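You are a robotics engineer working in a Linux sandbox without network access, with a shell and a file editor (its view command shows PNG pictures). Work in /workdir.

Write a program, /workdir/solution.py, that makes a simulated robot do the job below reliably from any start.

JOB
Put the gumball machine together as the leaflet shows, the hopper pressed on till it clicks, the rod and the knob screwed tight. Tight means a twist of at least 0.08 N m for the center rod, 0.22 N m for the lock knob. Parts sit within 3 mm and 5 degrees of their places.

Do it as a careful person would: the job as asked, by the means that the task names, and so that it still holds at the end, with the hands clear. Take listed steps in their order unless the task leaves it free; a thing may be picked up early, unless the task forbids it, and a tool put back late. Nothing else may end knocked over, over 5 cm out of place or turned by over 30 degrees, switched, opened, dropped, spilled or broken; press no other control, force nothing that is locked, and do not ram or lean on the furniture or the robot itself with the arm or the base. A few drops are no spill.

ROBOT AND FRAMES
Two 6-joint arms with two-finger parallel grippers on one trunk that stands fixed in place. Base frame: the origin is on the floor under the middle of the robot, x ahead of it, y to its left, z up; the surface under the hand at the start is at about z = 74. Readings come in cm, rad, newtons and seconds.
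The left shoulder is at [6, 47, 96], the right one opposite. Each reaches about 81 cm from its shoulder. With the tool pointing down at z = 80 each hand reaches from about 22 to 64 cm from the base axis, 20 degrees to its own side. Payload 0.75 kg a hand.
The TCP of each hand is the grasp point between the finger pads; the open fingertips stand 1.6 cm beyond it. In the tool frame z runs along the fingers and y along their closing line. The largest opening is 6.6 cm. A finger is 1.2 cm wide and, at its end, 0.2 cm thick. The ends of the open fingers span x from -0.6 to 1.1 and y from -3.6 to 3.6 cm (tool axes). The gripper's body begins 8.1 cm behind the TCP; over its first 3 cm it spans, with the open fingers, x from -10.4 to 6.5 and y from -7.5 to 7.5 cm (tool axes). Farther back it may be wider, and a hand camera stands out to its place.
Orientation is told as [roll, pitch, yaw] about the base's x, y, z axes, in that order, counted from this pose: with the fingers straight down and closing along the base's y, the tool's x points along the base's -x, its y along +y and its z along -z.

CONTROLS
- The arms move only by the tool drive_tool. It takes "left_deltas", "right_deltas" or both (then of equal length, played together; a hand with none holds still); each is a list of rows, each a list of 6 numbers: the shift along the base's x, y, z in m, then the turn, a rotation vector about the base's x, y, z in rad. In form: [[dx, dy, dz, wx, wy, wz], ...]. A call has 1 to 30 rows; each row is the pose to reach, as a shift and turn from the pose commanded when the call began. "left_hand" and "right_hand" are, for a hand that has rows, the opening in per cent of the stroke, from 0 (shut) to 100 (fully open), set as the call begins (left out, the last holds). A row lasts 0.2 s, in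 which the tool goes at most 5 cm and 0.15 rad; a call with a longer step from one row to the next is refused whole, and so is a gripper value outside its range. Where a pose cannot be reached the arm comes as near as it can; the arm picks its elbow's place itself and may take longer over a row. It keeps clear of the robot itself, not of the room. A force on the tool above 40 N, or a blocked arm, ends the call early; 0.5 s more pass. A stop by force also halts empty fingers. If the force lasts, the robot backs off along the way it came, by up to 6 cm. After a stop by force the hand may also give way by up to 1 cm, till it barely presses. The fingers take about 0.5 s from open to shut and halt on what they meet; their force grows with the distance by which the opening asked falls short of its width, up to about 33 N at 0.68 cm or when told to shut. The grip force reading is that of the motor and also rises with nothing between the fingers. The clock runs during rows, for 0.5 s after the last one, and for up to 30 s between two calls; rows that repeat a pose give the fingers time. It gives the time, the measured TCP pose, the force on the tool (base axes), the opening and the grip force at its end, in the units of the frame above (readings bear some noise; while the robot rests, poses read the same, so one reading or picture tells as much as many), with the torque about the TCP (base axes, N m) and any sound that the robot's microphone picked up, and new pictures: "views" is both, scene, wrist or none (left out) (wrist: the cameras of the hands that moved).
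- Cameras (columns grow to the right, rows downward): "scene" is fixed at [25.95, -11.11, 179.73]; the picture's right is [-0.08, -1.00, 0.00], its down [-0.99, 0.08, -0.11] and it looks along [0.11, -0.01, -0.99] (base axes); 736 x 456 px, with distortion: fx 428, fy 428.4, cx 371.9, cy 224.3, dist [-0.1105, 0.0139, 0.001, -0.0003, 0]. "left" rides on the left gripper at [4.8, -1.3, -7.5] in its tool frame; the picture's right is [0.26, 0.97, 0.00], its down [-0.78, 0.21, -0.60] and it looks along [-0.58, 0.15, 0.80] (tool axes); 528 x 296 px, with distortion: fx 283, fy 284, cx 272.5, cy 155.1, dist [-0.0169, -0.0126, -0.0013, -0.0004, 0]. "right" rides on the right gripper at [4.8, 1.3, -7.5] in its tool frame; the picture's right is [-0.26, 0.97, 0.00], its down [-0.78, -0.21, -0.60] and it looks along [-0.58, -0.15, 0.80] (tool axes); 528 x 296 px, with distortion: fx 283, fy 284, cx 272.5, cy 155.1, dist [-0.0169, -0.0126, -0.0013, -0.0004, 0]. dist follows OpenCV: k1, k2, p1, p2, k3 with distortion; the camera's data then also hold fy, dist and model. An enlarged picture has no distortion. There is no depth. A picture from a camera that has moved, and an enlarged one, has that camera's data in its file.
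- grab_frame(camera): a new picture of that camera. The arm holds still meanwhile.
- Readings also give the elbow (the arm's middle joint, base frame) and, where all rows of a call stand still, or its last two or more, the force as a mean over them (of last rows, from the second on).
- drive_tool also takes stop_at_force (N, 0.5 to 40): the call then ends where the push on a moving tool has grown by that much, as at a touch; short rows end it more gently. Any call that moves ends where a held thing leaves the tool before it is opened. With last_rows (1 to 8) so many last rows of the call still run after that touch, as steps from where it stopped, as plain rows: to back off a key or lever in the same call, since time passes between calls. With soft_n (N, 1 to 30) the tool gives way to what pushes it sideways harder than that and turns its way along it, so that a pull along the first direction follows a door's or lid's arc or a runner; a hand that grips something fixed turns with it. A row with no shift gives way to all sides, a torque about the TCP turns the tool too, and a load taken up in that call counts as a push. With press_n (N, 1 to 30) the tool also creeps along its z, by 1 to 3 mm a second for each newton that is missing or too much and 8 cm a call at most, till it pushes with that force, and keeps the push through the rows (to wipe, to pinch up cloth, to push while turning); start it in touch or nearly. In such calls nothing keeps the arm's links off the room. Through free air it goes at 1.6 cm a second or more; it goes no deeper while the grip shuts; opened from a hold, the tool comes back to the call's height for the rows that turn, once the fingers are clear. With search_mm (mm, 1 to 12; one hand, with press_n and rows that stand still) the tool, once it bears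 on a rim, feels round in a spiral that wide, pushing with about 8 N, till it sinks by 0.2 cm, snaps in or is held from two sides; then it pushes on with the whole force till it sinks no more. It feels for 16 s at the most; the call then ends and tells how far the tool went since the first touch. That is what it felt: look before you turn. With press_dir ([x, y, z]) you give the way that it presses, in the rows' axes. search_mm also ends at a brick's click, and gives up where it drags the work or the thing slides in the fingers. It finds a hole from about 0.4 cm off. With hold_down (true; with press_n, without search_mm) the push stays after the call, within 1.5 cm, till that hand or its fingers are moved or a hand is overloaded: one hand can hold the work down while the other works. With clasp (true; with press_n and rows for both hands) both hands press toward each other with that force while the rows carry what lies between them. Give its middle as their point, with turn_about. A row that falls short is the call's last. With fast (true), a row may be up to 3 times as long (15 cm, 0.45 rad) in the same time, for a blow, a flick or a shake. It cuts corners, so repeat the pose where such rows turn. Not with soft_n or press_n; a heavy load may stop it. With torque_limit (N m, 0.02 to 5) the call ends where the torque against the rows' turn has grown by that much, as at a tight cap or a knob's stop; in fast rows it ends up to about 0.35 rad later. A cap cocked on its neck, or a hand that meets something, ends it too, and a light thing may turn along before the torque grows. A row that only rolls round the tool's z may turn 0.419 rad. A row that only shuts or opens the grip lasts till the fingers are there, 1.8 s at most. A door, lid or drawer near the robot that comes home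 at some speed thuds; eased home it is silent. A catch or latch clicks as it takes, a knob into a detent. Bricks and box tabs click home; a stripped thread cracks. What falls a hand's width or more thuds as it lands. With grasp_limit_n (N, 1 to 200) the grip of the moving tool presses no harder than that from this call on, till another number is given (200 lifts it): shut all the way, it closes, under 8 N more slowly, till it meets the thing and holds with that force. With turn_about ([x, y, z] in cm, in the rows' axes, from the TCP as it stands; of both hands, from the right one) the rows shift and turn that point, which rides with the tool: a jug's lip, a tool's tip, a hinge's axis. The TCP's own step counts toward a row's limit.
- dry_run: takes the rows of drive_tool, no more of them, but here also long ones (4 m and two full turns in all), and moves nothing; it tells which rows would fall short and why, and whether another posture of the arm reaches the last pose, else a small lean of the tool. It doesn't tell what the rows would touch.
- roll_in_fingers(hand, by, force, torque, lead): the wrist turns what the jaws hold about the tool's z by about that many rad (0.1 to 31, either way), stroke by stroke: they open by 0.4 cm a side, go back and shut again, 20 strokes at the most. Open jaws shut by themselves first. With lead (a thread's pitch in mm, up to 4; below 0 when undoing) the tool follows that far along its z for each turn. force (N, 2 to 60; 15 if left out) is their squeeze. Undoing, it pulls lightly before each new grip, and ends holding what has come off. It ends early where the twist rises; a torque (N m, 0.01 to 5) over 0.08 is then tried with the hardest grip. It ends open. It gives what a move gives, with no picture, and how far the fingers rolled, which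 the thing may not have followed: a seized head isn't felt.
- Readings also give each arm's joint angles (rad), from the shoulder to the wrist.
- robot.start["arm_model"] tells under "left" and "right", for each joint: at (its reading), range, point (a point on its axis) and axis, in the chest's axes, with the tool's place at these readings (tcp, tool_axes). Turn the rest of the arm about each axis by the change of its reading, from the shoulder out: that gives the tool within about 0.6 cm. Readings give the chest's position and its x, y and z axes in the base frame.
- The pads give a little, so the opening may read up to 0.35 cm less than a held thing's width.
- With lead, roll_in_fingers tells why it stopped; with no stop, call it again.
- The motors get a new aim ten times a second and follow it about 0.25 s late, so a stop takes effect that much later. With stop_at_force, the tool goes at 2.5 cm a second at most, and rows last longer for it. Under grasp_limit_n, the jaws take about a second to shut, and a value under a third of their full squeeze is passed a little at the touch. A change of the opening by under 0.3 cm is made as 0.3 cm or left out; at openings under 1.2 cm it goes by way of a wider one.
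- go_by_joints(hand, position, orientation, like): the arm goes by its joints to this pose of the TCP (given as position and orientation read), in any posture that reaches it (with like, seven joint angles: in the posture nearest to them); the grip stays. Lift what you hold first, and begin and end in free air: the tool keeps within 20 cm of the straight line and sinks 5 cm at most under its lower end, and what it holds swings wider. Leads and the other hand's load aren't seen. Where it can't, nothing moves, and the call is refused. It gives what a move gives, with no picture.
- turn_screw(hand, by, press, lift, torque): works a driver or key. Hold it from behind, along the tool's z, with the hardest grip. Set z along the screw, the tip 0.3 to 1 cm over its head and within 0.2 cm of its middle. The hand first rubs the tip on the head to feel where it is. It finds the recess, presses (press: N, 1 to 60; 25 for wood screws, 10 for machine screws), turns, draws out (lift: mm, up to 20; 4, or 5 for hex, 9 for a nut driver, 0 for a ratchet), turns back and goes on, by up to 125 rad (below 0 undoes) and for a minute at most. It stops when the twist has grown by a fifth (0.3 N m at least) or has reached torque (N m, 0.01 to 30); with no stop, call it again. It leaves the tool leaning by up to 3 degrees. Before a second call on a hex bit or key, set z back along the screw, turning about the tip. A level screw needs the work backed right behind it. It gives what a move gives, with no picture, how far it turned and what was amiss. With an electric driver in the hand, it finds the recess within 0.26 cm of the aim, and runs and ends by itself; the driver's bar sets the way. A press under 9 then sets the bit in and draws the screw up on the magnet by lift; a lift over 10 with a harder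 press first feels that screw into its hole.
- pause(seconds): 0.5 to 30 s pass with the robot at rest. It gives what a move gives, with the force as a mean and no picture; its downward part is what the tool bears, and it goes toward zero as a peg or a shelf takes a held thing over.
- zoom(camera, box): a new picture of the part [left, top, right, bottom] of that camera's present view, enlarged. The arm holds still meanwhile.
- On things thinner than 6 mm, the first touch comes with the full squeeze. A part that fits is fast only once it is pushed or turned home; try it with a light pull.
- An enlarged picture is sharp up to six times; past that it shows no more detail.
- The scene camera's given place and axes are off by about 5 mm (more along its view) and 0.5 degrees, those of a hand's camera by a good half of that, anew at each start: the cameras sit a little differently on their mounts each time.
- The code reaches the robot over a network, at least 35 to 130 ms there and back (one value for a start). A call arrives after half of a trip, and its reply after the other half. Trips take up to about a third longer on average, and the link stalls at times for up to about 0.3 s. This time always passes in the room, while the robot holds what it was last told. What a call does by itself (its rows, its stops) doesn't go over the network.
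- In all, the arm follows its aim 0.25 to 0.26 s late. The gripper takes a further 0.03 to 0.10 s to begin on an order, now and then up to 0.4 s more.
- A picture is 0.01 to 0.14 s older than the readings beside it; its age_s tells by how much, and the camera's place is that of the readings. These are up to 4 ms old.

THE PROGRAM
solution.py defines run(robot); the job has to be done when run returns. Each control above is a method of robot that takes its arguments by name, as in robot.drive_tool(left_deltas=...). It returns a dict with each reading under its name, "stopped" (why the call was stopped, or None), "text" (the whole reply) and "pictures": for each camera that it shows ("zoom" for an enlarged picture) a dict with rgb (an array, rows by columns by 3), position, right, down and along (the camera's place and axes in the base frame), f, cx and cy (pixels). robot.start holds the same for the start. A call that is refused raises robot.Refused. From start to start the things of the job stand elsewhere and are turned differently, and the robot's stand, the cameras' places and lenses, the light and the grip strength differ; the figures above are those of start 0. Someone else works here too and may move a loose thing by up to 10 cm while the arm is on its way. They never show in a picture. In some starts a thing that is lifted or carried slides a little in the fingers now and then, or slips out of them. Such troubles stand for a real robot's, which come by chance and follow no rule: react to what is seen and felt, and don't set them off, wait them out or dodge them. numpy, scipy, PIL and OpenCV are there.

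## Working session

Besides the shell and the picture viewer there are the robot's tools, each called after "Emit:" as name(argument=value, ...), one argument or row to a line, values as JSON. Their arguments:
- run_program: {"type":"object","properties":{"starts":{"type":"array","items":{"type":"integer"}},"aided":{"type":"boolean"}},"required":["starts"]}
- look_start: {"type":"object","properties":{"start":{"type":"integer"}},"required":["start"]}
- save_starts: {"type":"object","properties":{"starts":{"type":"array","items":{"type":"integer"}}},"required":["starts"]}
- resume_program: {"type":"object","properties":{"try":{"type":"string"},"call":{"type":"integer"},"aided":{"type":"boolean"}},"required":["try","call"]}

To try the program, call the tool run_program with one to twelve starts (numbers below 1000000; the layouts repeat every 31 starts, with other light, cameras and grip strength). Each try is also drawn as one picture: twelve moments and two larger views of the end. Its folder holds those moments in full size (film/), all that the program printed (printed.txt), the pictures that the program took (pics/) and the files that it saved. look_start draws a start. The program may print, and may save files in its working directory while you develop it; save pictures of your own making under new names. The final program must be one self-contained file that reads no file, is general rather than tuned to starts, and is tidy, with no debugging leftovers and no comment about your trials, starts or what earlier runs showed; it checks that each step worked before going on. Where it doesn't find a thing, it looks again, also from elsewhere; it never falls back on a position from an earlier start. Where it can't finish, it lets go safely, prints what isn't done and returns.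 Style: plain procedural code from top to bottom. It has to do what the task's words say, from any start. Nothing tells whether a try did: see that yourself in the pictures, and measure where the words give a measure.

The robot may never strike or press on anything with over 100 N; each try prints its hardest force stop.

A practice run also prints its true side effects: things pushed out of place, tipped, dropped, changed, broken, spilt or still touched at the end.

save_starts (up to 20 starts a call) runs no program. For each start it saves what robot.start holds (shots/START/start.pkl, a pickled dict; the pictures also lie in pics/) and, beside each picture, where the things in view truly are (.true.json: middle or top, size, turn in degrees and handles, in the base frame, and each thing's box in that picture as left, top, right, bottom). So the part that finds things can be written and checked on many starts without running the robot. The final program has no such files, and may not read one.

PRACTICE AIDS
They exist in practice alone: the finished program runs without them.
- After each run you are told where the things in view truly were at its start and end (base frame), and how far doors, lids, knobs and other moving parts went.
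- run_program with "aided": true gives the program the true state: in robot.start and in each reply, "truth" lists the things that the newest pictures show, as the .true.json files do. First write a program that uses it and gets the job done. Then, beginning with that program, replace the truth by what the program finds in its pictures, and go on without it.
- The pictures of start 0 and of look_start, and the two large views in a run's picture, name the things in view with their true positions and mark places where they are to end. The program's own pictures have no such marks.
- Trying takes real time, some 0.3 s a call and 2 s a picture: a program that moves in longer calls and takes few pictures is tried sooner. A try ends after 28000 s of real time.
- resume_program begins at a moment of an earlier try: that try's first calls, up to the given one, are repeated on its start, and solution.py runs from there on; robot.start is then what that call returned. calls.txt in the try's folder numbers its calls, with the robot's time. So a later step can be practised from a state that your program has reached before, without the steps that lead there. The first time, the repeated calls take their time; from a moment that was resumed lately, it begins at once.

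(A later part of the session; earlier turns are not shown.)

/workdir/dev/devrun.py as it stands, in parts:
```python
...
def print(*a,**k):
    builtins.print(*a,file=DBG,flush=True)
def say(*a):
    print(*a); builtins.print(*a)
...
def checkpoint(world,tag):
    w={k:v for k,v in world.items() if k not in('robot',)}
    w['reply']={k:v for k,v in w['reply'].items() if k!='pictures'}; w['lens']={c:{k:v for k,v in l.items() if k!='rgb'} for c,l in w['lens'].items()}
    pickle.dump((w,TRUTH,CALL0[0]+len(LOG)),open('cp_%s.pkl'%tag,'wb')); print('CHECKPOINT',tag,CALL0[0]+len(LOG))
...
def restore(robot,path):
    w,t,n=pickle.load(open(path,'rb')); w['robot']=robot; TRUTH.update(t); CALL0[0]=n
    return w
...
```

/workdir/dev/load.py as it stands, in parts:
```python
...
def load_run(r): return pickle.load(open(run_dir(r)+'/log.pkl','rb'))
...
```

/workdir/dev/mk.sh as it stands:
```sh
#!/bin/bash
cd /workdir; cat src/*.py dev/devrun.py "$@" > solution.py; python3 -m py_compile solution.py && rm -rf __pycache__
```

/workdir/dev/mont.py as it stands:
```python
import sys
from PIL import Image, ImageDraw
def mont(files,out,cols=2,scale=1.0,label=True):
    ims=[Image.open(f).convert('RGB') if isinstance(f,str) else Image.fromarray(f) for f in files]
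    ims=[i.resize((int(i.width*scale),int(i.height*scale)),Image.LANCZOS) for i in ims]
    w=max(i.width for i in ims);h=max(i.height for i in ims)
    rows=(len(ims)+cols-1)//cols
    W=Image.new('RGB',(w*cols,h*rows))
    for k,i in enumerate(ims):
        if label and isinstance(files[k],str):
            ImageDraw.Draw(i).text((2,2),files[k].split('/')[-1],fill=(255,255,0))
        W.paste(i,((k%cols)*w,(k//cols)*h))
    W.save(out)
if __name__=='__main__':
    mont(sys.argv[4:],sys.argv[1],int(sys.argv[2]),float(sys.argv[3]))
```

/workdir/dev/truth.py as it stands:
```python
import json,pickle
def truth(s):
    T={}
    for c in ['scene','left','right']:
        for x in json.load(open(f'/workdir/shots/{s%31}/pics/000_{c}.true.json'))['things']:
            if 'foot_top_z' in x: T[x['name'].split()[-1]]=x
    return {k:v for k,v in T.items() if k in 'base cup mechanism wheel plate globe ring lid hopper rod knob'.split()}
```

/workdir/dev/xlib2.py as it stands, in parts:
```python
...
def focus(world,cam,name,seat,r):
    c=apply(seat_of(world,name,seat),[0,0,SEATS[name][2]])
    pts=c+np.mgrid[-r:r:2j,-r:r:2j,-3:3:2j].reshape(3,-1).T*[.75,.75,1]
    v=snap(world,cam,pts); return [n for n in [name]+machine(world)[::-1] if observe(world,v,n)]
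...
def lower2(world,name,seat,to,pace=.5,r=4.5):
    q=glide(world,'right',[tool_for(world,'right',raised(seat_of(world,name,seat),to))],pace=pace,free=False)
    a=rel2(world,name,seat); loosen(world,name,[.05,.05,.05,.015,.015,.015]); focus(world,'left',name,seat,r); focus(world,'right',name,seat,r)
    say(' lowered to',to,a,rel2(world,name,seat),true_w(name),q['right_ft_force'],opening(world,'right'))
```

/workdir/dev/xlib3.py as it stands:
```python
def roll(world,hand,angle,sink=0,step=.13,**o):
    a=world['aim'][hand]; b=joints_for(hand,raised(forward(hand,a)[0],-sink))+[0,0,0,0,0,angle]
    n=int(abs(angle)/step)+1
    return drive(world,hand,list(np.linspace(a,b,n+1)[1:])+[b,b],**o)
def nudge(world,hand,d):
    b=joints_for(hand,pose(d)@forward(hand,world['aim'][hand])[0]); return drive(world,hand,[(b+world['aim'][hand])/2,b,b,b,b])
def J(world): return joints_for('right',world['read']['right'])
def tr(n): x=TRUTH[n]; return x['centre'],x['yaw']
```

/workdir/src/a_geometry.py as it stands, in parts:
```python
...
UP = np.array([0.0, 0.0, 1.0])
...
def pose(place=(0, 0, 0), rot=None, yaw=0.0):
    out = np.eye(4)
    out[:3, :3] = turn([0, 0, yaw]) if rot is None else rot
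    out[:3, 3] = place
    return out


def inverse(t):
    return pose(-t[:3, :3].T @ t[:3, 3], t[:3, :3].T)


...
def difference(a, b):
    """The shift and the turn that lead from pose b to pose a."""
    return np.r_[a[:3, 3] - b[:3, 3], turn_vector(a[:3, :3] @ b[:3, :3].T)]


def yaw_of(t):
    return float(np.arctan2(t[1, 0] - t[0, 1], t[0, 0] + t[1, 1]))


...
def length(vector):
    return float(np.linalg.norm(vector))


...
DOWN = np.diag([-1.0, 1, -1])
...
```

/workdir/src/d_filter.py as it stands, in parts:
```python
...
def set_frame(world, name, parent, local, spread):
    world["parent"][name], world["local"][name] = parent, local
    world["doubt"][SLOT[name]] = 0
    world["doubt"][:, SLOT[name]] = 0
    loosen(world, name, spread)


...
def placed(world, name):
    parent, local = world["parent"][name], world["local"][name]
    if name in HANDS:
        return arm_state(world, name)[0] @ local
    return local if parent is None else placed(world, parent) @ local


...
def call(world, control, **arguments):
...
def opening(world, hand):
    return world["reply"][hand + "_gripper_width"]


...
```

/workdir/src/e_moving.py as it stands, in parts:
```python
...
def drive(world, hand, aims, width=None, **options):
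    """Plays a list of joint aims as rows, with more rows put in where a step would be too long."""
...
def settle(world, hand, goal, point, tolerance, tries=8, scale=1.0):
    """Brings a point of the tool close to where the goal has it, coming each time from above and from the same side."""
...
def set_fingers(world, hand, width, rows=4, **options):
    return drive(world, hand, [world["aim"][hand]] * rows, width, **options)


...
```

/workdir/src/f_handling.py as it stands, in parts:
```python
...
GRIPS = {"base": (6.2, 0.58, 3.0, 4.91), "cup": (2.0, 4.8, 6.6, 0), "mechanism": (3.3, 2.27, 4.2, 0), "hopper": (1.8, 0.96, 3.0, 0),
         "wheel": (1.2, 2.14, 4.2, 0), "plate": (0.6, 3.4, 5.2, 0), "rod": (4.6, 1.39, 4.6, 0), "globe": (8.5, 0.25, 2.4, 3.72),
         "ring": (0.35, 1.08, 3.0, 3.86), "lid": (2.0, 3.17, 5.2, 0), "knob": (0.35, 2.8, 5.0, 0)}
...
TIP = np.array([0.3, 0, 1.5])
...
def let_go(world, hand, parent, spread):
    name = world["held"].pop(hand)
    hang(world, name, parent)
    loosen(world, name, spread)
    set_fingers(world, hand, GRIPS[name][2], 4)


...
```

```bash
cd /workdir && grep -v "^   obs" runs/026_start8/dbg.txt | sed 's/, /,/g; s/  */ /g' | cut -c1-170
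```

```text
 lowered to 0.7 [-0.2 0.9 8.1 0.1 0.1 0.2] [ 0.2 0.4 7.5 -0.1 0.3 0.1] TRUE [0. 0.] foot 12.9 yaw 179 tilt 0 base [46.8,-16.3] -91.0 [5.0,3.3,1.4] 1.28
off False [-1. -0.2 0.4 -0. -0.1 0.1]
 shut 1.37 3.6 [-0.07,0.27,0.79] ([46.8,-16.3,92.4],179.0)
 [ -0.3 0.2 -2.1 -2.3 1.4 -59.3] 1.37 3.7 [-1.69,-0.59,2.84] [0.01,-0.01,0.02] ([46.8,-16.3,92.4],119.0) ([46.8,-16.3,85.0],89.0) -91.0
 [ -0.1 0.5 -5.8 -4.3 2.6 -118.9] 1.37 3.8 [2.38,2.43,3.9] [-0.02,0.12,0.0] ([46.8,-16.3,92.4],59.0) ([46.8,-16.3,85.0],89.0) -91.0
 [ 0.1 -0.1 -6.4 -6.6 3.5 -178.6] 1.37 3.5 [1.6,2.29,2.75] [-0.03,0.09,0.05] ([46.8,-16.3,92.4],0.0) ([46.8,-16.3,85.0],89.0) -91.0
 [ -0.7 -0.3 -6.1 4.2 -2.1 119.5] 1.37 3.3 [-3.44,-1.44,-0.16] [0.07,-0.06,0.03] ([46.8,-16.3,92.4],-60.0) ([46.8,-16.3,85.0],89.0) -91.0
off True [-0.4 -0.2 -1.1 -0.1 0.1 0. ]
 shut 1.37 3.4 [-0.47,-0.36,2.18] ([46.8,-16.3,92.4],-60.0)
 [ -0.7 -0.3 -0.9 -2.5 1.4 -59.4] 1.37 3.5 [-2.42,-1.56,3.59] [-0.08,0.13,-0.01] ([46.8,-16.3,92.3],-119.0) ([46.8,-16.3,85.0],89.0) -91.0
 [ -0.3 1.1 -4.8 -4.8 2.3 -119.1] 1.37 4.0 [0.19,0.7,3.14] [-0.03,0.12,0.03] ([46.8,-16.3,92.3],-180.0) ([46.8,-16.3,85.0],89.0) -91.0
 [ 0.2 0. -5.8 -7. 2.9 -178.5] 1.36 3.2 [-0.73,0.18,1.22] [-0.02,0.08,0.07] ([46.8,-16.3,92.3],121.0) ([46.8,-16.3,85.0],89.0) -91.0
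 [ -0.7 -0.3 -5.8 4.5 -1.5 119.4] 1.37 3.9 [-2.61,-0.87,0.06] [-0.06,0.15,0.02] ([46.8,-16.3,92.3],61.0) ([46.8,-16.3,85.0],89.0) -91.0
off False [ 1.8 0.8 3.4 0.2 -0.2 0.1]
 shut 1.37 3.5 [-1.31,-1.59,2.59] ([46.8,-16.2,92.3],63.0)
 [ -2.7 0.2 -6.3 -2.6 1.8 -59.3] 1.39 1.5 [-1.81,-0.35,2.05] [-0.08,0.14,0.05] ([46.8,-16.2,92.3],2.0) ([46.8,-16.2,85.0],89.0) -91.0
 [ -1.8 2.4 -8.7 -4.6 2.5 -118.9] 1.39 1.2 [1.59,1.15,1.87] [-0.05,0.09,0.03] ([46.8,-16.2,92.3],-58.0) ([46.8,-16.2,85.0],89.0) -91.0
 [ -2.3 1.2 -12. -6.7 3.1 -178.7] 1.39 1.8 [1.58,1.48,0.7] [0.0,0.02,0.01] ([46.8,-16.2,92.2],-118.0) ([46.8,-16.2,85.0],89.0) -91.0
 [ -3.2 0.1 -10.6 4.5 -1.9 119.5] 1.39 1.8 [-3.64,-1.5,0.26] [0.05,-0.1,0.03] ([46.8,-16.2,92.2],-178.0) ([46.8,-16.2,85.0],89.0) -91.0
off True [ 0.5 0.2 -0.9 -0.2 -0.1 0. ]
 shut 1.37 3.0 [-0.12,-0.2,1.84] ([46.8,-16.2,92.2],-178.0)
 [ -1.5 -0.4 -3.4 -2.6 1.6 -59.1] 1.37 2.7 [-1.31,0.2,2.85] [-0.03,0.07,0.03] ([46.8,-16.2,92.2],124.0) ([46.8,-16.2,85.0],89.0) -91.0
 [ -1.7 0.8 -6.5 -5.3 2.3 -118.7] 1.37 2.9 [-1.2,0.34,0.12] [-0.01,0.04,0.02] ([46.8,-16.2,92.2],63.0) ([46.8,-16.2,85.0],89.0) -91.0
 [ -1.5 0.4 -7.7 -7.6 3. -178.2] 1.37 3.3 [0.89,0.75,0.94] [0.01,0.04,0.01] ([46.8,-16.2,92.2],4.0) ([46.8,-16.2,85.0],89.0) -91.0
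 [ -1.8 -0.2 -5.9 4.8 -1.7 119.6] 1.37 2.6 [-2.76,-1.75,-0.07] [0.06,0.04,0.02] ([46.8,-16.2,92.2],-57.0) ([46.8,-16.2,85.0],89.0) -91.0
off True [-0.4 0.1 -0.2 0.1 0.3 0. ]
 shut 1.37 4.0 [0.36,0.52,2.45] ([46.8,-16.2,92.2],-57.0)
 [ -0.5 -0.2 -2.2 -2.7 1.5 -59.2] 1.37 3.7 [-2.11,-1.4,3.04] [-0.05,0.05,0.03] ([46.8,-16.2,92.1],-116.0) ([46.8,-16.2,85.0],89.0) -91.0
 [ -0.4 0.7 -5.4 -5.2 2.6 -118.8] 1.37 3.3 [0.78,1.41,3.2] [-0.05,0.09,0.02] ([46.8,-16.2,92.1],-176.0) ([46.8,-16.2,85.0],89.0) -91.0
 [ 0.1 -0.1 -6.7 -7.4 3.4 -178.6] 1.37 3.7 [-0.49,0.13,0.61] [-0.04,0.02,-0.01] ([46.8,-16.2,92.1],124.0) ([46.8,-16.2,85.0],89.0) -91.0
 [ -1. -0.6 -6.9 4.8 -2.3 119.5] 1.37 4.2 [0.17,0.51,2.13] [-0.05,0.15,0.03] ([46.8,-16.2,92.1],64.0) ([46.8,-16.2,85.0],89.0) -91.0
off True [ 0.5 -0.1 -0.3 -0.1 0.1 -0.1]
 shut 1.37 4.2 [-0.3,-0.25,2.57] ([46.8,-16.2,92.1],64.0)
 [ -1.7 0.3 -3.1 -2.5 1.7 -59. ] 1.38 2.6 [-3.37,-1.38,2.37] [-0.07,0.17,0.07] ([46.9,-16.2,92.1],4.0) ([46.8,-16.2,85.0],89.0) -91.0
 [ -1.9 1.2 -7.6 -4.9 2.8 -118.6] 1.37 2.6 [1.78,2.46,1.72] [0.01,0.02,0.01] ([46.8,-16.2,92.1],-55.0) ([46.8,-16.2,85.0],89.0) -91.0
 [ -2. 0.9 -8.3 -7.3 3.7 -178.4] 1.37 2.1 [-1.08,0.23,0.11] [0.05,-0.06,0.0] ([46.8,-16.2,92.0],-115.0) ([46.8,-16.2,85.0],89.0) -91.0
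 [ -2.3 0.1 -7. 4.5 -2.1 120. ] 1.38 2.0 [-1.61,-0.21,2.11] [-0.03,-0.01,0.03] ([46.9,-16.2,92.0],-175.0) ([46.8,-16.2,85.0],89.0) -91.0
off False [-0.7 0.7 0.1 0. -0. 0.1]
 shut 1.37 3.2 [-0.19,0.03,2.12] ([46.8,-16.2,92.0],-175.0)
 [ -0.2 -0.2 -2.6 -2.5 1.6 -59. ] 1.37 3.2 [1.92,1.43,4.41] [-0.09,0.09,0.03] ([46.8,-16.2,92.0],126.0) ([46.8,-16.2,85.0],89.0) -91.0
 [ -0.5 0.1 -5.9 -5.1 3. -119.2] 1.37 4.1 [1.13,1.31,2.89] [-0.02,0.07,0.04] ([46.8,-16.2,92.0],65.0) ([46.8,-16.2,85.0],89.0) -91.0
 [ -0.6 0.2 -7.4 -7.3 4. -178.8] 1.37 3.6 [0.46,1.06,-0.05] [0.01,0.05,0.01] ([46.8,-16.2,92.0],6.0) ([46.8,-16.2,85.0],89.0) -91.0
 [ -0.7 0.1 -7.4 4.5 -2.7 119.5] 1.37 3.8 [1.29,1.41,-0.05] [0.15,-0.04,-0.02] ([46.8,-16.2,92.0],-54.0) ([46.8,-16.2,85.0],89.0) -91.0
off True [-0.1 -0.5 0.7 0.2 -0. 0. ]
 shut 1.37 2.7 [0.14,0.33,1.68] ([46.8,-16.3,92.0],-54.0)
 [ -1.4 -1. -3.3 -2.6 1.8 -59.1] 1.39 2.1 [-3.06,-2.04,2.62] [0.01,0.0,0.06] ([46.9,-16.2,91.9],-110.0) ([46.8,-16.2,85.0],89.0) -91.0
 [ -2.4 0.8 -8.7 -4.5 3.3 -118.9] 1.37 2.8 [2.7,3.07,2.95] [-0.04,0.15,0.02] ([46.8,-16.2,91.9],-173.0) ([46.8,-16.2,85.0],89.0) -91.0
 [ -2.8 1.3 -9.2 -6.4 4.2 -178.2] 1.38 2.4 [-0.24,1.2,-0.07] [0.02,-0.06,0.01] ([46.8,-16.3,91.9],129.0) ([46.8,-16.2,85.0],89.0) -91.0
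 [ -2. 1.2 -7.1 3.9 -3. 119.9] 1.38 2.7 [-0.04,1.47,-0.04] [0.12,-0.03,-0.03] ([46.8,-16.3,91.9],68.0) ([46.8,-16.2,85.0],89.0) -91.0
off True [-0.1 -0.1 0.6 -0.1 0. -0.3]
 shut 1.37 3.1 [-0.32,0.1,0.88] ([46.8,-16.3,91.9],68.0)
 [ -1.1 -0.5 -1.5 -2.4 1.8 -59. ] 1.37 3.8 [-3.63,-2.72,2.97] [-0.04,0.07,0.03] ([46.9,-16.2,91.9],10.0) ([46.8,-16.2,85.0],89.0) -91.0
 [ -1.2 0.9 -6. -4.6 2.7 -118.8] 1.37 3.8 [-0.34,1.62,2.4] [-0.05,0.05,-0.02] ([46.9,-16.2,91.9],-51.0) ([46.8,-16.2,85.0],89.0) -91.0
 [ -1.3 0.7 -8.2 -6.5 3.7 -178.3] 1.37 3.7 [1.41,2.42,2.46] [-0.05,0.06,0.05] ([46.9,-16.2,91.8],-111.0) ([46.9,-16.2,85.0],89.0) -91.0
 [ -1.5 -0.6 -6.9 4.3 -2.2 119.5] 1.45 3.7 [-0.06,0.08,-0.09] [-0.04,0.09,0.07] ([46.8,-16.3,91.8],-164.0) ([46.8,-16.2,85.0],89.0) -91.0
off True [-0.3 -0.3 1.2 -0.1 -0.2 -0. ]
 shut 1.37 3.1 [0.68,1.02,1.61] ([46.8,-16.3,91.8],-164.0)
 [ 1.9 -5.8 -2.4 -2.7 1.6 -59.4] 1.46 1.9 [-1.31,-4.05,4.43] [-0.1,0.12,0.08] ([46.9,-16.2,91.8],-164.0) ([46.9,-16.2,85.0],89.0) -91.0
 #146 drive_tool: heard: pop
 [ 0.6 -3.2 -5.9 -4.6 3.2 -119.1] 1.4 2.7 [0.01,-1.29,2.7] [-0.04,0.14,0.01] ([47.5,-16.3,91.8],-171.0) ([47.5,-16.3,85.0],90.0) -91.0
 #147 drive_tool: stopped in row 10 (right hand): the held thing left the tool; the commanded pose is now the measured one
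 [ -1.9 1.5 -8.3 -6.2 4.9 -178.7] 1.24 3.2 None [-0.08,0.07,0.01] ([47.6,-16.3,91.8],-172.0) ([47.6,-16.3,85.0],88.0) -91.0
 #148 drive_tool: stopped in row 11 (right hand): the held thing left the tool; the commanded pose is now the measured one
 [ -2.3 4.3 -10. 5. -4.4 120.1] 0.0 0.5 [1.92,2.51,1.42] [-0.08,0.1,0.0] ([47.5,-17.9,92.5],-173.0) ([47.5,-16.7,85.8],89.0) -91.0
off True [-0.3 -0.1 -0.2 0.1 -0.1 -0.2]
 shut 1.42 4.0 [-0.62,0.11,0.69] ([47.5,-16.3,91.8],-172.0)
 [ 1.2 -0.2 -2.4 -2.2 -0.6 -59.5] 1.42 3.0 [2.31,2.02,0.97] [0.07,-0.09,0.0] ([47.3,-16.3,91.8],-171.0) ([47.3,-16.3,85.0],90.0) -91.0
 [ -0.1 -2.8 -1.9 -5. -1.1 -119. ] 1.4 2.5 [-3.78,-3.02,-0.01] [0.05,0.01,0.0] ([47.5,-16.2,91.8],-173.0) ([47.5,-16.2,85.0],88.0) -91.0
 #161 drive_tool: stopped in row 9 (right hand): the held thing left the tool; the commanded pose is now the measured one
 [ -2.5 0.3 -1.2 -6.6 -0.9 -172.2] 1.06 3.9 None [0.01,0.09,-0.01] ([47.9,-16.3,91.8],-172.0) ([47.9,-16.3,85.0],89.0) -91.0
 #162 drive_tool: stopped in row 11 (right hand): the held thing left the tool; the commanded pose is now the measured one
 [ -2.1 2.4 -2.3 2.7 0.3 126.5] 0.0 21.6 [2.07,2.38,1.19] [-0.02,-0.02,0.01] ([47.7,-17.7,92.5],-172.0) ([47.7,-16.7,85.7],89.0) -91.0
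off False [ 1.2 -0. 1.6 0.1 -0.2 0.1]
 shut 1.42 4.1 [0.3,0.7,0.26] ([47.7,-16.4,91.8],-172.0)
 [ -0.4 1.4 4.7 -2.9 1. -58.9] 1.49 1.6 [-1.28,0.36,0.87] [0.11,-0.13,0.05] ([47.6,-17.6,92.4],-172.0) ([47.6,-16.7,85.7],89.0) -91.0
 #176 drive_tool: stopped in row 6 (right hand): the held thing left the tool; the commanded pose is now the measured one
 [ -0.2 0.9 2.5 -5.4 2. -97.7] 0.0 9.9 None [-0.08,-0.03,-0.03] ([47.0,-18.4,92.7],-173.0) ([47.1,-16.9,86.1],89.0) -91.0
 [ -0.3 1.5 6.7 -8.8 2.5 -157.2] 0.0 9.6 [-2.71,-1.87,-0.61] [0.01,-0.08,-0.01] ([44.9,-15.9,92.2],-153.0) ([44.7,-15.7,85.4],108.0) -92.0
 [ 0.9 0.5 6.2 8.3 -2. 140.7] 0.0 9.9 [-0.4,-1.23,1.63] [0.07,0.03,0.03] ([45.6,-14.4,92.4],-153.0) ([45.2,-14.6,85.7],108.0) -92.0
CHECKPOINT d 614
cpu 11 calls 182
```

```bash
cd /workdir && cat > /tmp/s.py <<'E'
from load import *
L=load_run('026')['log']; last=None; out=[]
for k,(n,kw,r) in enumerate(L[:147]):
    if 'right_joint angles' not in r: continue
    j=r['right_joint angles'][6]
    if n=='drive_tool' and 'right_deltas' in kw:
        d=np.array(kw['right_deltas'][-1]); a=length(d[3:])
        if abs(a-np.pi/3)<.02: out.append((round((np.pi/3-(j-last))*1000),r['right_moment'][2],r['right_gripper_width']))
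    last=j
for i in range(0,len(out),4): print(out[i:i+4])
print([k for k in L[-1][2] if 'right' in k])
E
dev/py /tmp/s.py
```

```text
[(11, 0.02, 1.37), (-2, 0.0, 1.37), (-4, 0.05, 1.37), (-7, 0.03, 1.37)]
[(7, -0.01, 1.37), (-3, 0.03, 1.37), (-1, 0.07, 1.36), (-7, 0.02, 1.37)]
[(9, 0.05, 1.39), (-6, 0.03, 1.39), (-7, 0.01, 1.39), (2, 0.03, 1.39)]
[(12, 0.03, 1.37), (-3, 0.02, 1.37), (-2, 0.01, 1.37), (-9, 0.02, 1.37)]
[(10, 0.03, 1.37), (-4, 0.02, 1.37), (-5, -0.01, 1.37), (-4, 0.03, 1.37)]
[(10, 0.07, 1.38), (-2, 0.01, 1.37), (-6, 0.0, 1.37), (0, 0.03, 1.38)]
[(11, 0.03, 1.37), (-7, 0.04, 1.37), (-6, 0.01, 1.37), (-2, -0.02, 1.37)]
[(12, 0.06, 1.39), (-6, 0.02, 1.37), (-3, 0.01, 1.38), (-2, -0.03, 1.38)]
[(16, 0.03, 1.37), (-6, -0.02, 1.37), (-2, 0.05, 1.37), (-8, 0.07, 1.45)]
[(12, 0.08, 1.46), (-6, 0.01, 1.4), (-7, 0.01, 1.24)]
['right_position', 'right_orientation', 'right_ft_force', 'right_mean force', 'right_moment', 'right_gripper_width', 'right_gripper_force', 'right_joint angles', 'right_elbow']
```

```bash
cd /workdir && cat >> dev/xlib3.py <<'E'
SIDES={'rod':6,'knob':12}
def take_again(world,name,seat,j6,x,look=True):
    hand='right'; set_fingers(world,hand,GRIPS[name][2],3,grasp_limit_n=200)
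    roll(world,hand,j6-J(world)[5],-.1)
    if look: focus(world,'right',name,seat,4.5); focus(world,'left',name,seat,4.5)
    T=placed(world,name); H=placed(world,hand); grip=pose([x,0,GRIPS[name][0]+1.5],DOWN)
    goal=min([T@pose(yaw=i*2*np.pi/SIDES[name])@grip for i in range(SIDES[name])],key=lambda g:length(difference(g,H)[3:]))
    ok=settle(world,hand,goal,TIP*[0,1,1],.06,6,.7); print('off',ok,(difference(placed(world,hand),goal)*[10,10,10,57,57,57]).round(1))
    world['way'][hand][:]=0; a=J(world)+world['bias'][hand]; drive(world,hand,[a,a])
def run_down(world,name,seat,stroke=np.pi):
    hand='right'; total=0
    for k in range(16):
        take_again(world,name,seat,-stroke/2,0.0,k%3==0)
        set_fingers(world,hand,0,12,grasp_limit_n=2); w0=opening(world,hand); p0=world['read'][hand]; F=[]; W=[]; M=[]
        for i in range(round(stroke/.349)):
            r=roll(world,hand,.349,.01); total+=.349; F.append(length(r['right_mean force'][:2])); W.append(opening(world,hand)); M.append(r['right_moment'][2]); w0=min(w0,W[-1])
            if W[-1]>w0+.045 or 'pop' in r['text']: break
        print('  ',k,round(total/6.283,2),(difference(world['read'][hand],p0)*10).round(1)[:3],'F',round(max(F),1),'W',np.array(W),'M',round(np.mean(M),3),tr(name),TRUTH['hopper']['centre'])
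        T=world['local'][name]; y=yaw_of(inverse(placed(world,world['parent'][name]))@placed(world,hand)@pose(rot=DOWN))
        set_frame(world,name,world['parent'][name],pose(T[:3,3]-UP*.349*len(W)/62.8,yaw=y),[.02,.02,.04,.003,.003,.05])
        if W[-1]>w0+.045 or 'pop' in r['text']: break
    set_fingers(world,hand,GRIPS[name][2],3,grasp_limit_n=200)
def twist_now(world,n=4):
    return np.mean([call(world,'pause',seconds=.5)['right_moment'][2] for _ in range(n)])
E
cat > dev/x7.py <<'E'
def main(robot):
    world=restore(robot,'/workdir/dev/cp_c.pkl'); name='rod'; seat=world['seat']; hand='right'
    lower2(world,name,seat,.7)
    let_go(world,hand,'hopper',[.03,.03,.03,.01,.01,.02])
    run_down(world,name,seat); checkpoint(world,'d')
    take_again(world,name,seat,0,.15); set_fingers(world,hand,0,8,grasp_limit_n=25); say('zero',twist_now(world,8))
    for k in range(24):
        r=roll(world,hand,.052); m=twist_now(world); print(k*3+3,round(m,3),round(J(world)[5]*57.3,1),r['right_mean force'],opening(world,hand),tr(name),TRUTH['base']['yaw'])
E
dev/mk.sh dev/xlib.py dev/xlib2.py dev/xlib3.py dev/x7.py && echo built
```

```text
built
```

Emit:
resume_program(
  try="019_start8",
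  call=432,
  aided=true,
)

```text
start 8: the program ran to its end; ended at 1071 s after 268 calls; force stops 0; side effects: gum rod is still touched; picture: runs/027_start8/film.png
truly, at the start (base frame, cm): machine base middle [46.7, -16.3, 78.5], turned -91.0 degrees; coin cup middle [35.6, -6.9, 75.9], turned -178.0 degrees; coin mechanism middle [29.0, 11.3, 76.2], turned -101.0 degrees; candy wheel middle [63.8, -5.4, 75.2], turned -75.0 degrees; brush plate middle [53.9, 8.7, 74.8], turned 17.0 degrees; globe middle [56.4, -44.5, 78.8], turned 139.0 degrees; sealing ring middle [32.3, -23.5, 74.6], turned -44.0 degrees; machine lid middle [39.2, -41.7, 75.5], turned 56.0 degrees; hopper middle [41.8, 9.2, 76.5], turned 164.0 degrees; center rod middle [58.3, -27.5, 79.9], turned 90.0 degrees; lock knob middle [60.7, -13.8, 75.0], turned -14.0 degrees
truly, at the end (base frame, cm): machine base middle [46.9, -16.2, 78.5], turned -92.0 degrees; coin mechanism middle [41.7, -16.1, 80.7], turned -91.0 degrees; candy wheel middle [46.9, -16.2, 85.0], turned -91.0 degrees; brush plate middle [46.7, -16.3, 85.4], turned -93.0 degrees; globe middle [56.4, -44.5, 78.8], turned 139.0 degrees; sealing ring middle [32.3, -23.5, 74.6], turned -44.0 degrees; machine lid middle [39.2, -41.7, 75.5], turned 56.0 degrees; hopper middle [46.9, -16.1, 85.1], turned 88.0 degrees; center rod middle [46.9, -16.1, 92.2], turned 122.0 degrees; lock knob middle [60.7, -13.8, 75.0], turned -14.0 degrees; gumball machine leaflet middle [80.5, -12.8, 87.3], turned -88.0 degrees; price flag middle [68.8, 39.0, 78.8], turned -90.0 degrees; green tray middle [51.6, 44.5, 75.4], turned -90.0 degrees
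 lowered to 0.7 [-0.2  0.9  8.1  0.1  0.1  0.3] [ 0.2  0.4  7.6 -0.1  0.2  0.3] TRUE [0. 0.] foot 12.9 yaw 179 tilt 0 base [46.8, -16.3] -91.0 [5.1, 3.4, 1.6] 1.28
zero 0.00625
```

```bash
cd /workdir && grep -v "^   obs" runs/027_start8/dbg.txt | sed 's/, /,/g; s/  */ /g' | cut -c1-170
```

```text
 lowered to 0.7 [-0.2 0.9 8.1 0.1 0.1 0.3] [ 0.2 0.4 7.6 -0.1 0.2 0.3] TRUE [0. 0.] foot 12.9 yaw 179 tilt 0 base [46.8,-16.3] -91.0 [5.1,3.4,1.6] 1.28
off False [ 0.9 0.1 -1.3 0.1 0. -0. ]
 0 0.5 [ 0.9 -0.7 -3.3] F 6.2 W [1.37 1.38 1.37 1.37 1.37 1.37 1.37 1.37 1.37] M 0.029 ([46.8,-16.2,92.4],0.0) [46.8,-16.2,85.0]
off True [ 0.1 -0.4 0.5 0.1 -0.3 -0.2]
 1 1.0 [ 0.8 -0.5 -2.5] F 4.5 W [1.37 1.37 1.37 1.37 1.37 1.37 1.37 1.37 1.37] M 0.028 ([46.8,-16.2,92.3],180.0) [46.8,-16.2,85.0]
off False [ 0.1 -1.3 -2.1 -0.2 0.3 -0.1]
 2 1.5 [-0.5 0.1 -5.6] F 4.8 W [1.37 1.37 1.37 1.37 1.37 1.37 1.37 1.37 1.37] M 0.038 ([46.8,-16.3,92.3],0.0) [46.8,-16.3,85.0]
off True [-0.2 0.5 0.9 0.1 -0.1 -0. ]
 3 2.0 [ 2. -1.4 -5.7] F 4.2 W [1.37 1.37 1.37 1.37 1.37 1.37 1.37 1.37 1.37] M 0.023 ([46.8,-16.2,92.2],-179.0) [46.8,-16.2,85.0]
off True [-0.3 -0.5 0.8 0.2 -0.1 0.1]
 4 2.5 [-0.1 0.6 -5.6] F 4.1 W [1.37 1.37 1.37 1.37 1.37 1.37 1.37 1.37 1.37] M 0.027 ([46.8,-16.2,92.2],2.0) [46.8,-16.2,85.0]
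off False [-0.7 0.9 1.7 0.1 -0.2 -0. ]
 5 3.0 [ 2.8 -1.6 -4.3] F 3.3 W [1.37 1.37 1.37 1.37 1.37 1.37 1.37 1.37 1.37] M 0.029 ([46.8,-16.2,92.1],-178.0) [46.8,-16.2,85.0]
off False [ 0.3 0.9 1.6 0.2 -0.2 0. ]
 #132 drive_tool: heard: pop
 6 3.11 [ 2.7 -2.4 -0.3] F 5.4 W [1.54 1.46] M 0.065 ([47.0,-16.0,92.3],178.0) [46.9,-16.1,85.2]
CHECKPOINT d 565
off True [ 0.2 -0.4 0.1 0.7 -0.6 -0. ]
zero 0.00625
3 0.002 -4.4 [-0.43,0.08,-0.07] 1.42 ([46.9,-16.2,92.2],178.0) -91.0
6 0.012 -1.4 [2.15,1.69,2.15] 1.31 ([46.9,-16.2,92.2],-173.0) -91.0
9 0.0 1.4 [-2.32,-1.7,-0.01] 1.31 ([46.8,-16.2,92.3],-176.0) -91.0
12 0.022 4.5 [1.87,1.28,1.02] 1.31 ([46.8,-16.2,92.2],-178.0) -91.0
15 0.015 7.4 [-0.97,-0.86,1.38] 1.31 ([46.8,-16.2,92.2],179.0) -91.0
18 0.012 10.3 [1.57,1.17,1.42] 1.31 ([46.8,-16.2,92.2],176.0) -91.0
21 0.048 13.3 [0.72,0.74,0.74] 1.31 ([46.8,-16.2,92.2],173.0) -92.0
24 0.02 16.5 [-1.48,-1.3,-0.07] 1.31 ([46.9,-16.2,92.2],170.0) -92.0
27 0.008 19.3 [-1.41,-1.12,0.13] 1.31 ([46.8,-16.2,92.2],167.0) -92.0
30 0.022 22.3 [-1.16,-1.17,0.07] 1.31 ([46.9,-16.2,92.2],164.0) -92.0
33 0.025 25.4 [1.1,0.02,3.35] 1.31 ([46.9,-16.2,92.2],161.0) -92.0
36 0.008 28.6 [-1.68,-1.66,0.34] 1.31 ([46.9,-16.2,92.2],158.0) -92.0
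39 0.055 31.3 [-1.98,-2.71,0.04] 1.31 ([46.9,-16.2,92.2],155.0) -92.0
42 0.025 34.5 [-0.88,-1.41,0.09] 1.31 ([46.9,-16.2,92.2],152.0) -92.0
45 0.015 37.4 [1.18,-0.73,1.34] 1.31 ([46.9,-16.2,92.2],149.0) -92.0
48 -0.025 40.5 [-1.72,-1.8,0.59] 1.31 ([46.9,-16.1,92.2],146.0) -92.0
51 0.048 43.4 [0.76,-1.1,1.52] 1.31 ([46.9,-16.2,92.2],143.0) -92.0
54 -0.005 46.7 [-2.77,-2.78,0.31] 1.31 ([46.9,-16.1,92.2],140.0) -92.0
57 0.025 49.4 [0.7,-1.82,-0.14] 1.31 ([46.9,-16.1,92.2],137.0) -92.0
60 0.035 52.5 [2.18,-0.67,3.79] 1.31 ([46.9,-16.1,92.2],134.0) -92.0
63 0.032 55.4 [-1.53,-2.55,0.29] 1.31 ([46.9,-16.1,92.2],131.0) -92.0
66 0.035 58.6 [-1.54,-1.6,0.11] 1.31 ([46.9,-16.1,92.2],128.0) -92.0
69 0.045 61.4 [-0.54,-1.74,-0.25] 1.31 ([46.9,-16.1,92.2],126.0) -92.0
72 0.042 64.4 [0.2,-2.25,0.56] 1.31 ([46.9,-16.1,92.2],122.0) -92.0
cpu 5 calls 268
```

```bash
cd /workdir; ls; ls src dev; wc -l src/*.py dev/*.py; cat dev/mk.sh
```

```text
dev
pics
runs
shots
solution.py
src
start0
dev:
P.json
an3.py
an3b.py
an3c.py
an4.py
an4b.py
an5.py
cal.py
colstat.py
cp_a.pkl
cp_c.pkl
devrun.py
ds.py
e1.py
e2.py
e3.py
e4.py
e5.py
e6.py
fingfit.py
fingfit2.py
fingfit3.py
kin.py
lib0.py
load.py
mk.sh
mont.py
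plot.py
py
shapefit.py
shapes.py
t1.py
t2.py
truth.py
vis.py
x1.py
x2.py
x3.py
x4.py
x5.py
x6.py
x7.py
x8.py
x9.py
xlib.py
xlib2.py
xlib3.py

src:
a_geometry.py
b_parts.py
c_pictures.py
d_filter.py
e_moving.py
f_handling.py
g_fitting.py
   169 src/a_geometry.py
    87 src/b_parts.py
   224 src/c_pictures.py
   184 src/d_filter.py
   197 src/e_moving.py
   185 src/f_handling.py
    56 src/g_fitting.py
    15 dev/an3.py
    18 dev/an3b.py
    26 dev/an3c.py
    10 dev/an4.py
    12 dev/an4b.py
    10 dev/an5.py
    69 dev/cal.py
    20 dev/colstat.py
    62 dev/devrun.py
     6 dev/ds.py
    25 dev/e1.py
    23 dev/e2.py
    26 dev/e3.py
    15 dev/e4.py
    27 dev/e5.py
    12 dev/e6.py
    23 dev/fingfit.py
    37 dev/fingfit2.py
    47 dev/fingfit3.py
    36 dev/kin.py
    60 dev/lib0.py
    42 dev/load.py
    15 dev/mont.py
    11 dev/plot.py
    53 dev/shapefit.py
    57 dev/shapes.py
    26 dev/t1.py
    12 dev/t2.py
     7 dev/truth.py
   228 dev/vis.py
    15 dev/x1.py
    22 dev/x2.py
    50 dev/x3.py
    28 dev/x4.py
    17 dev/x5.py
     6 dev/x6.py
     8 dev/x7.py
    23 dev/x8.py
    17 dev/x9.py
    30 dev/xlib.py
    32 dev/xlib2.py
    32 dev/xlib3.py
  2412 total
#!/bin/bash
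cd /workdir; cat src/*.py dev/devrun.py "$@" > solution.py; python3 -m py_compile solution.py && rm -rf __pycache__
```

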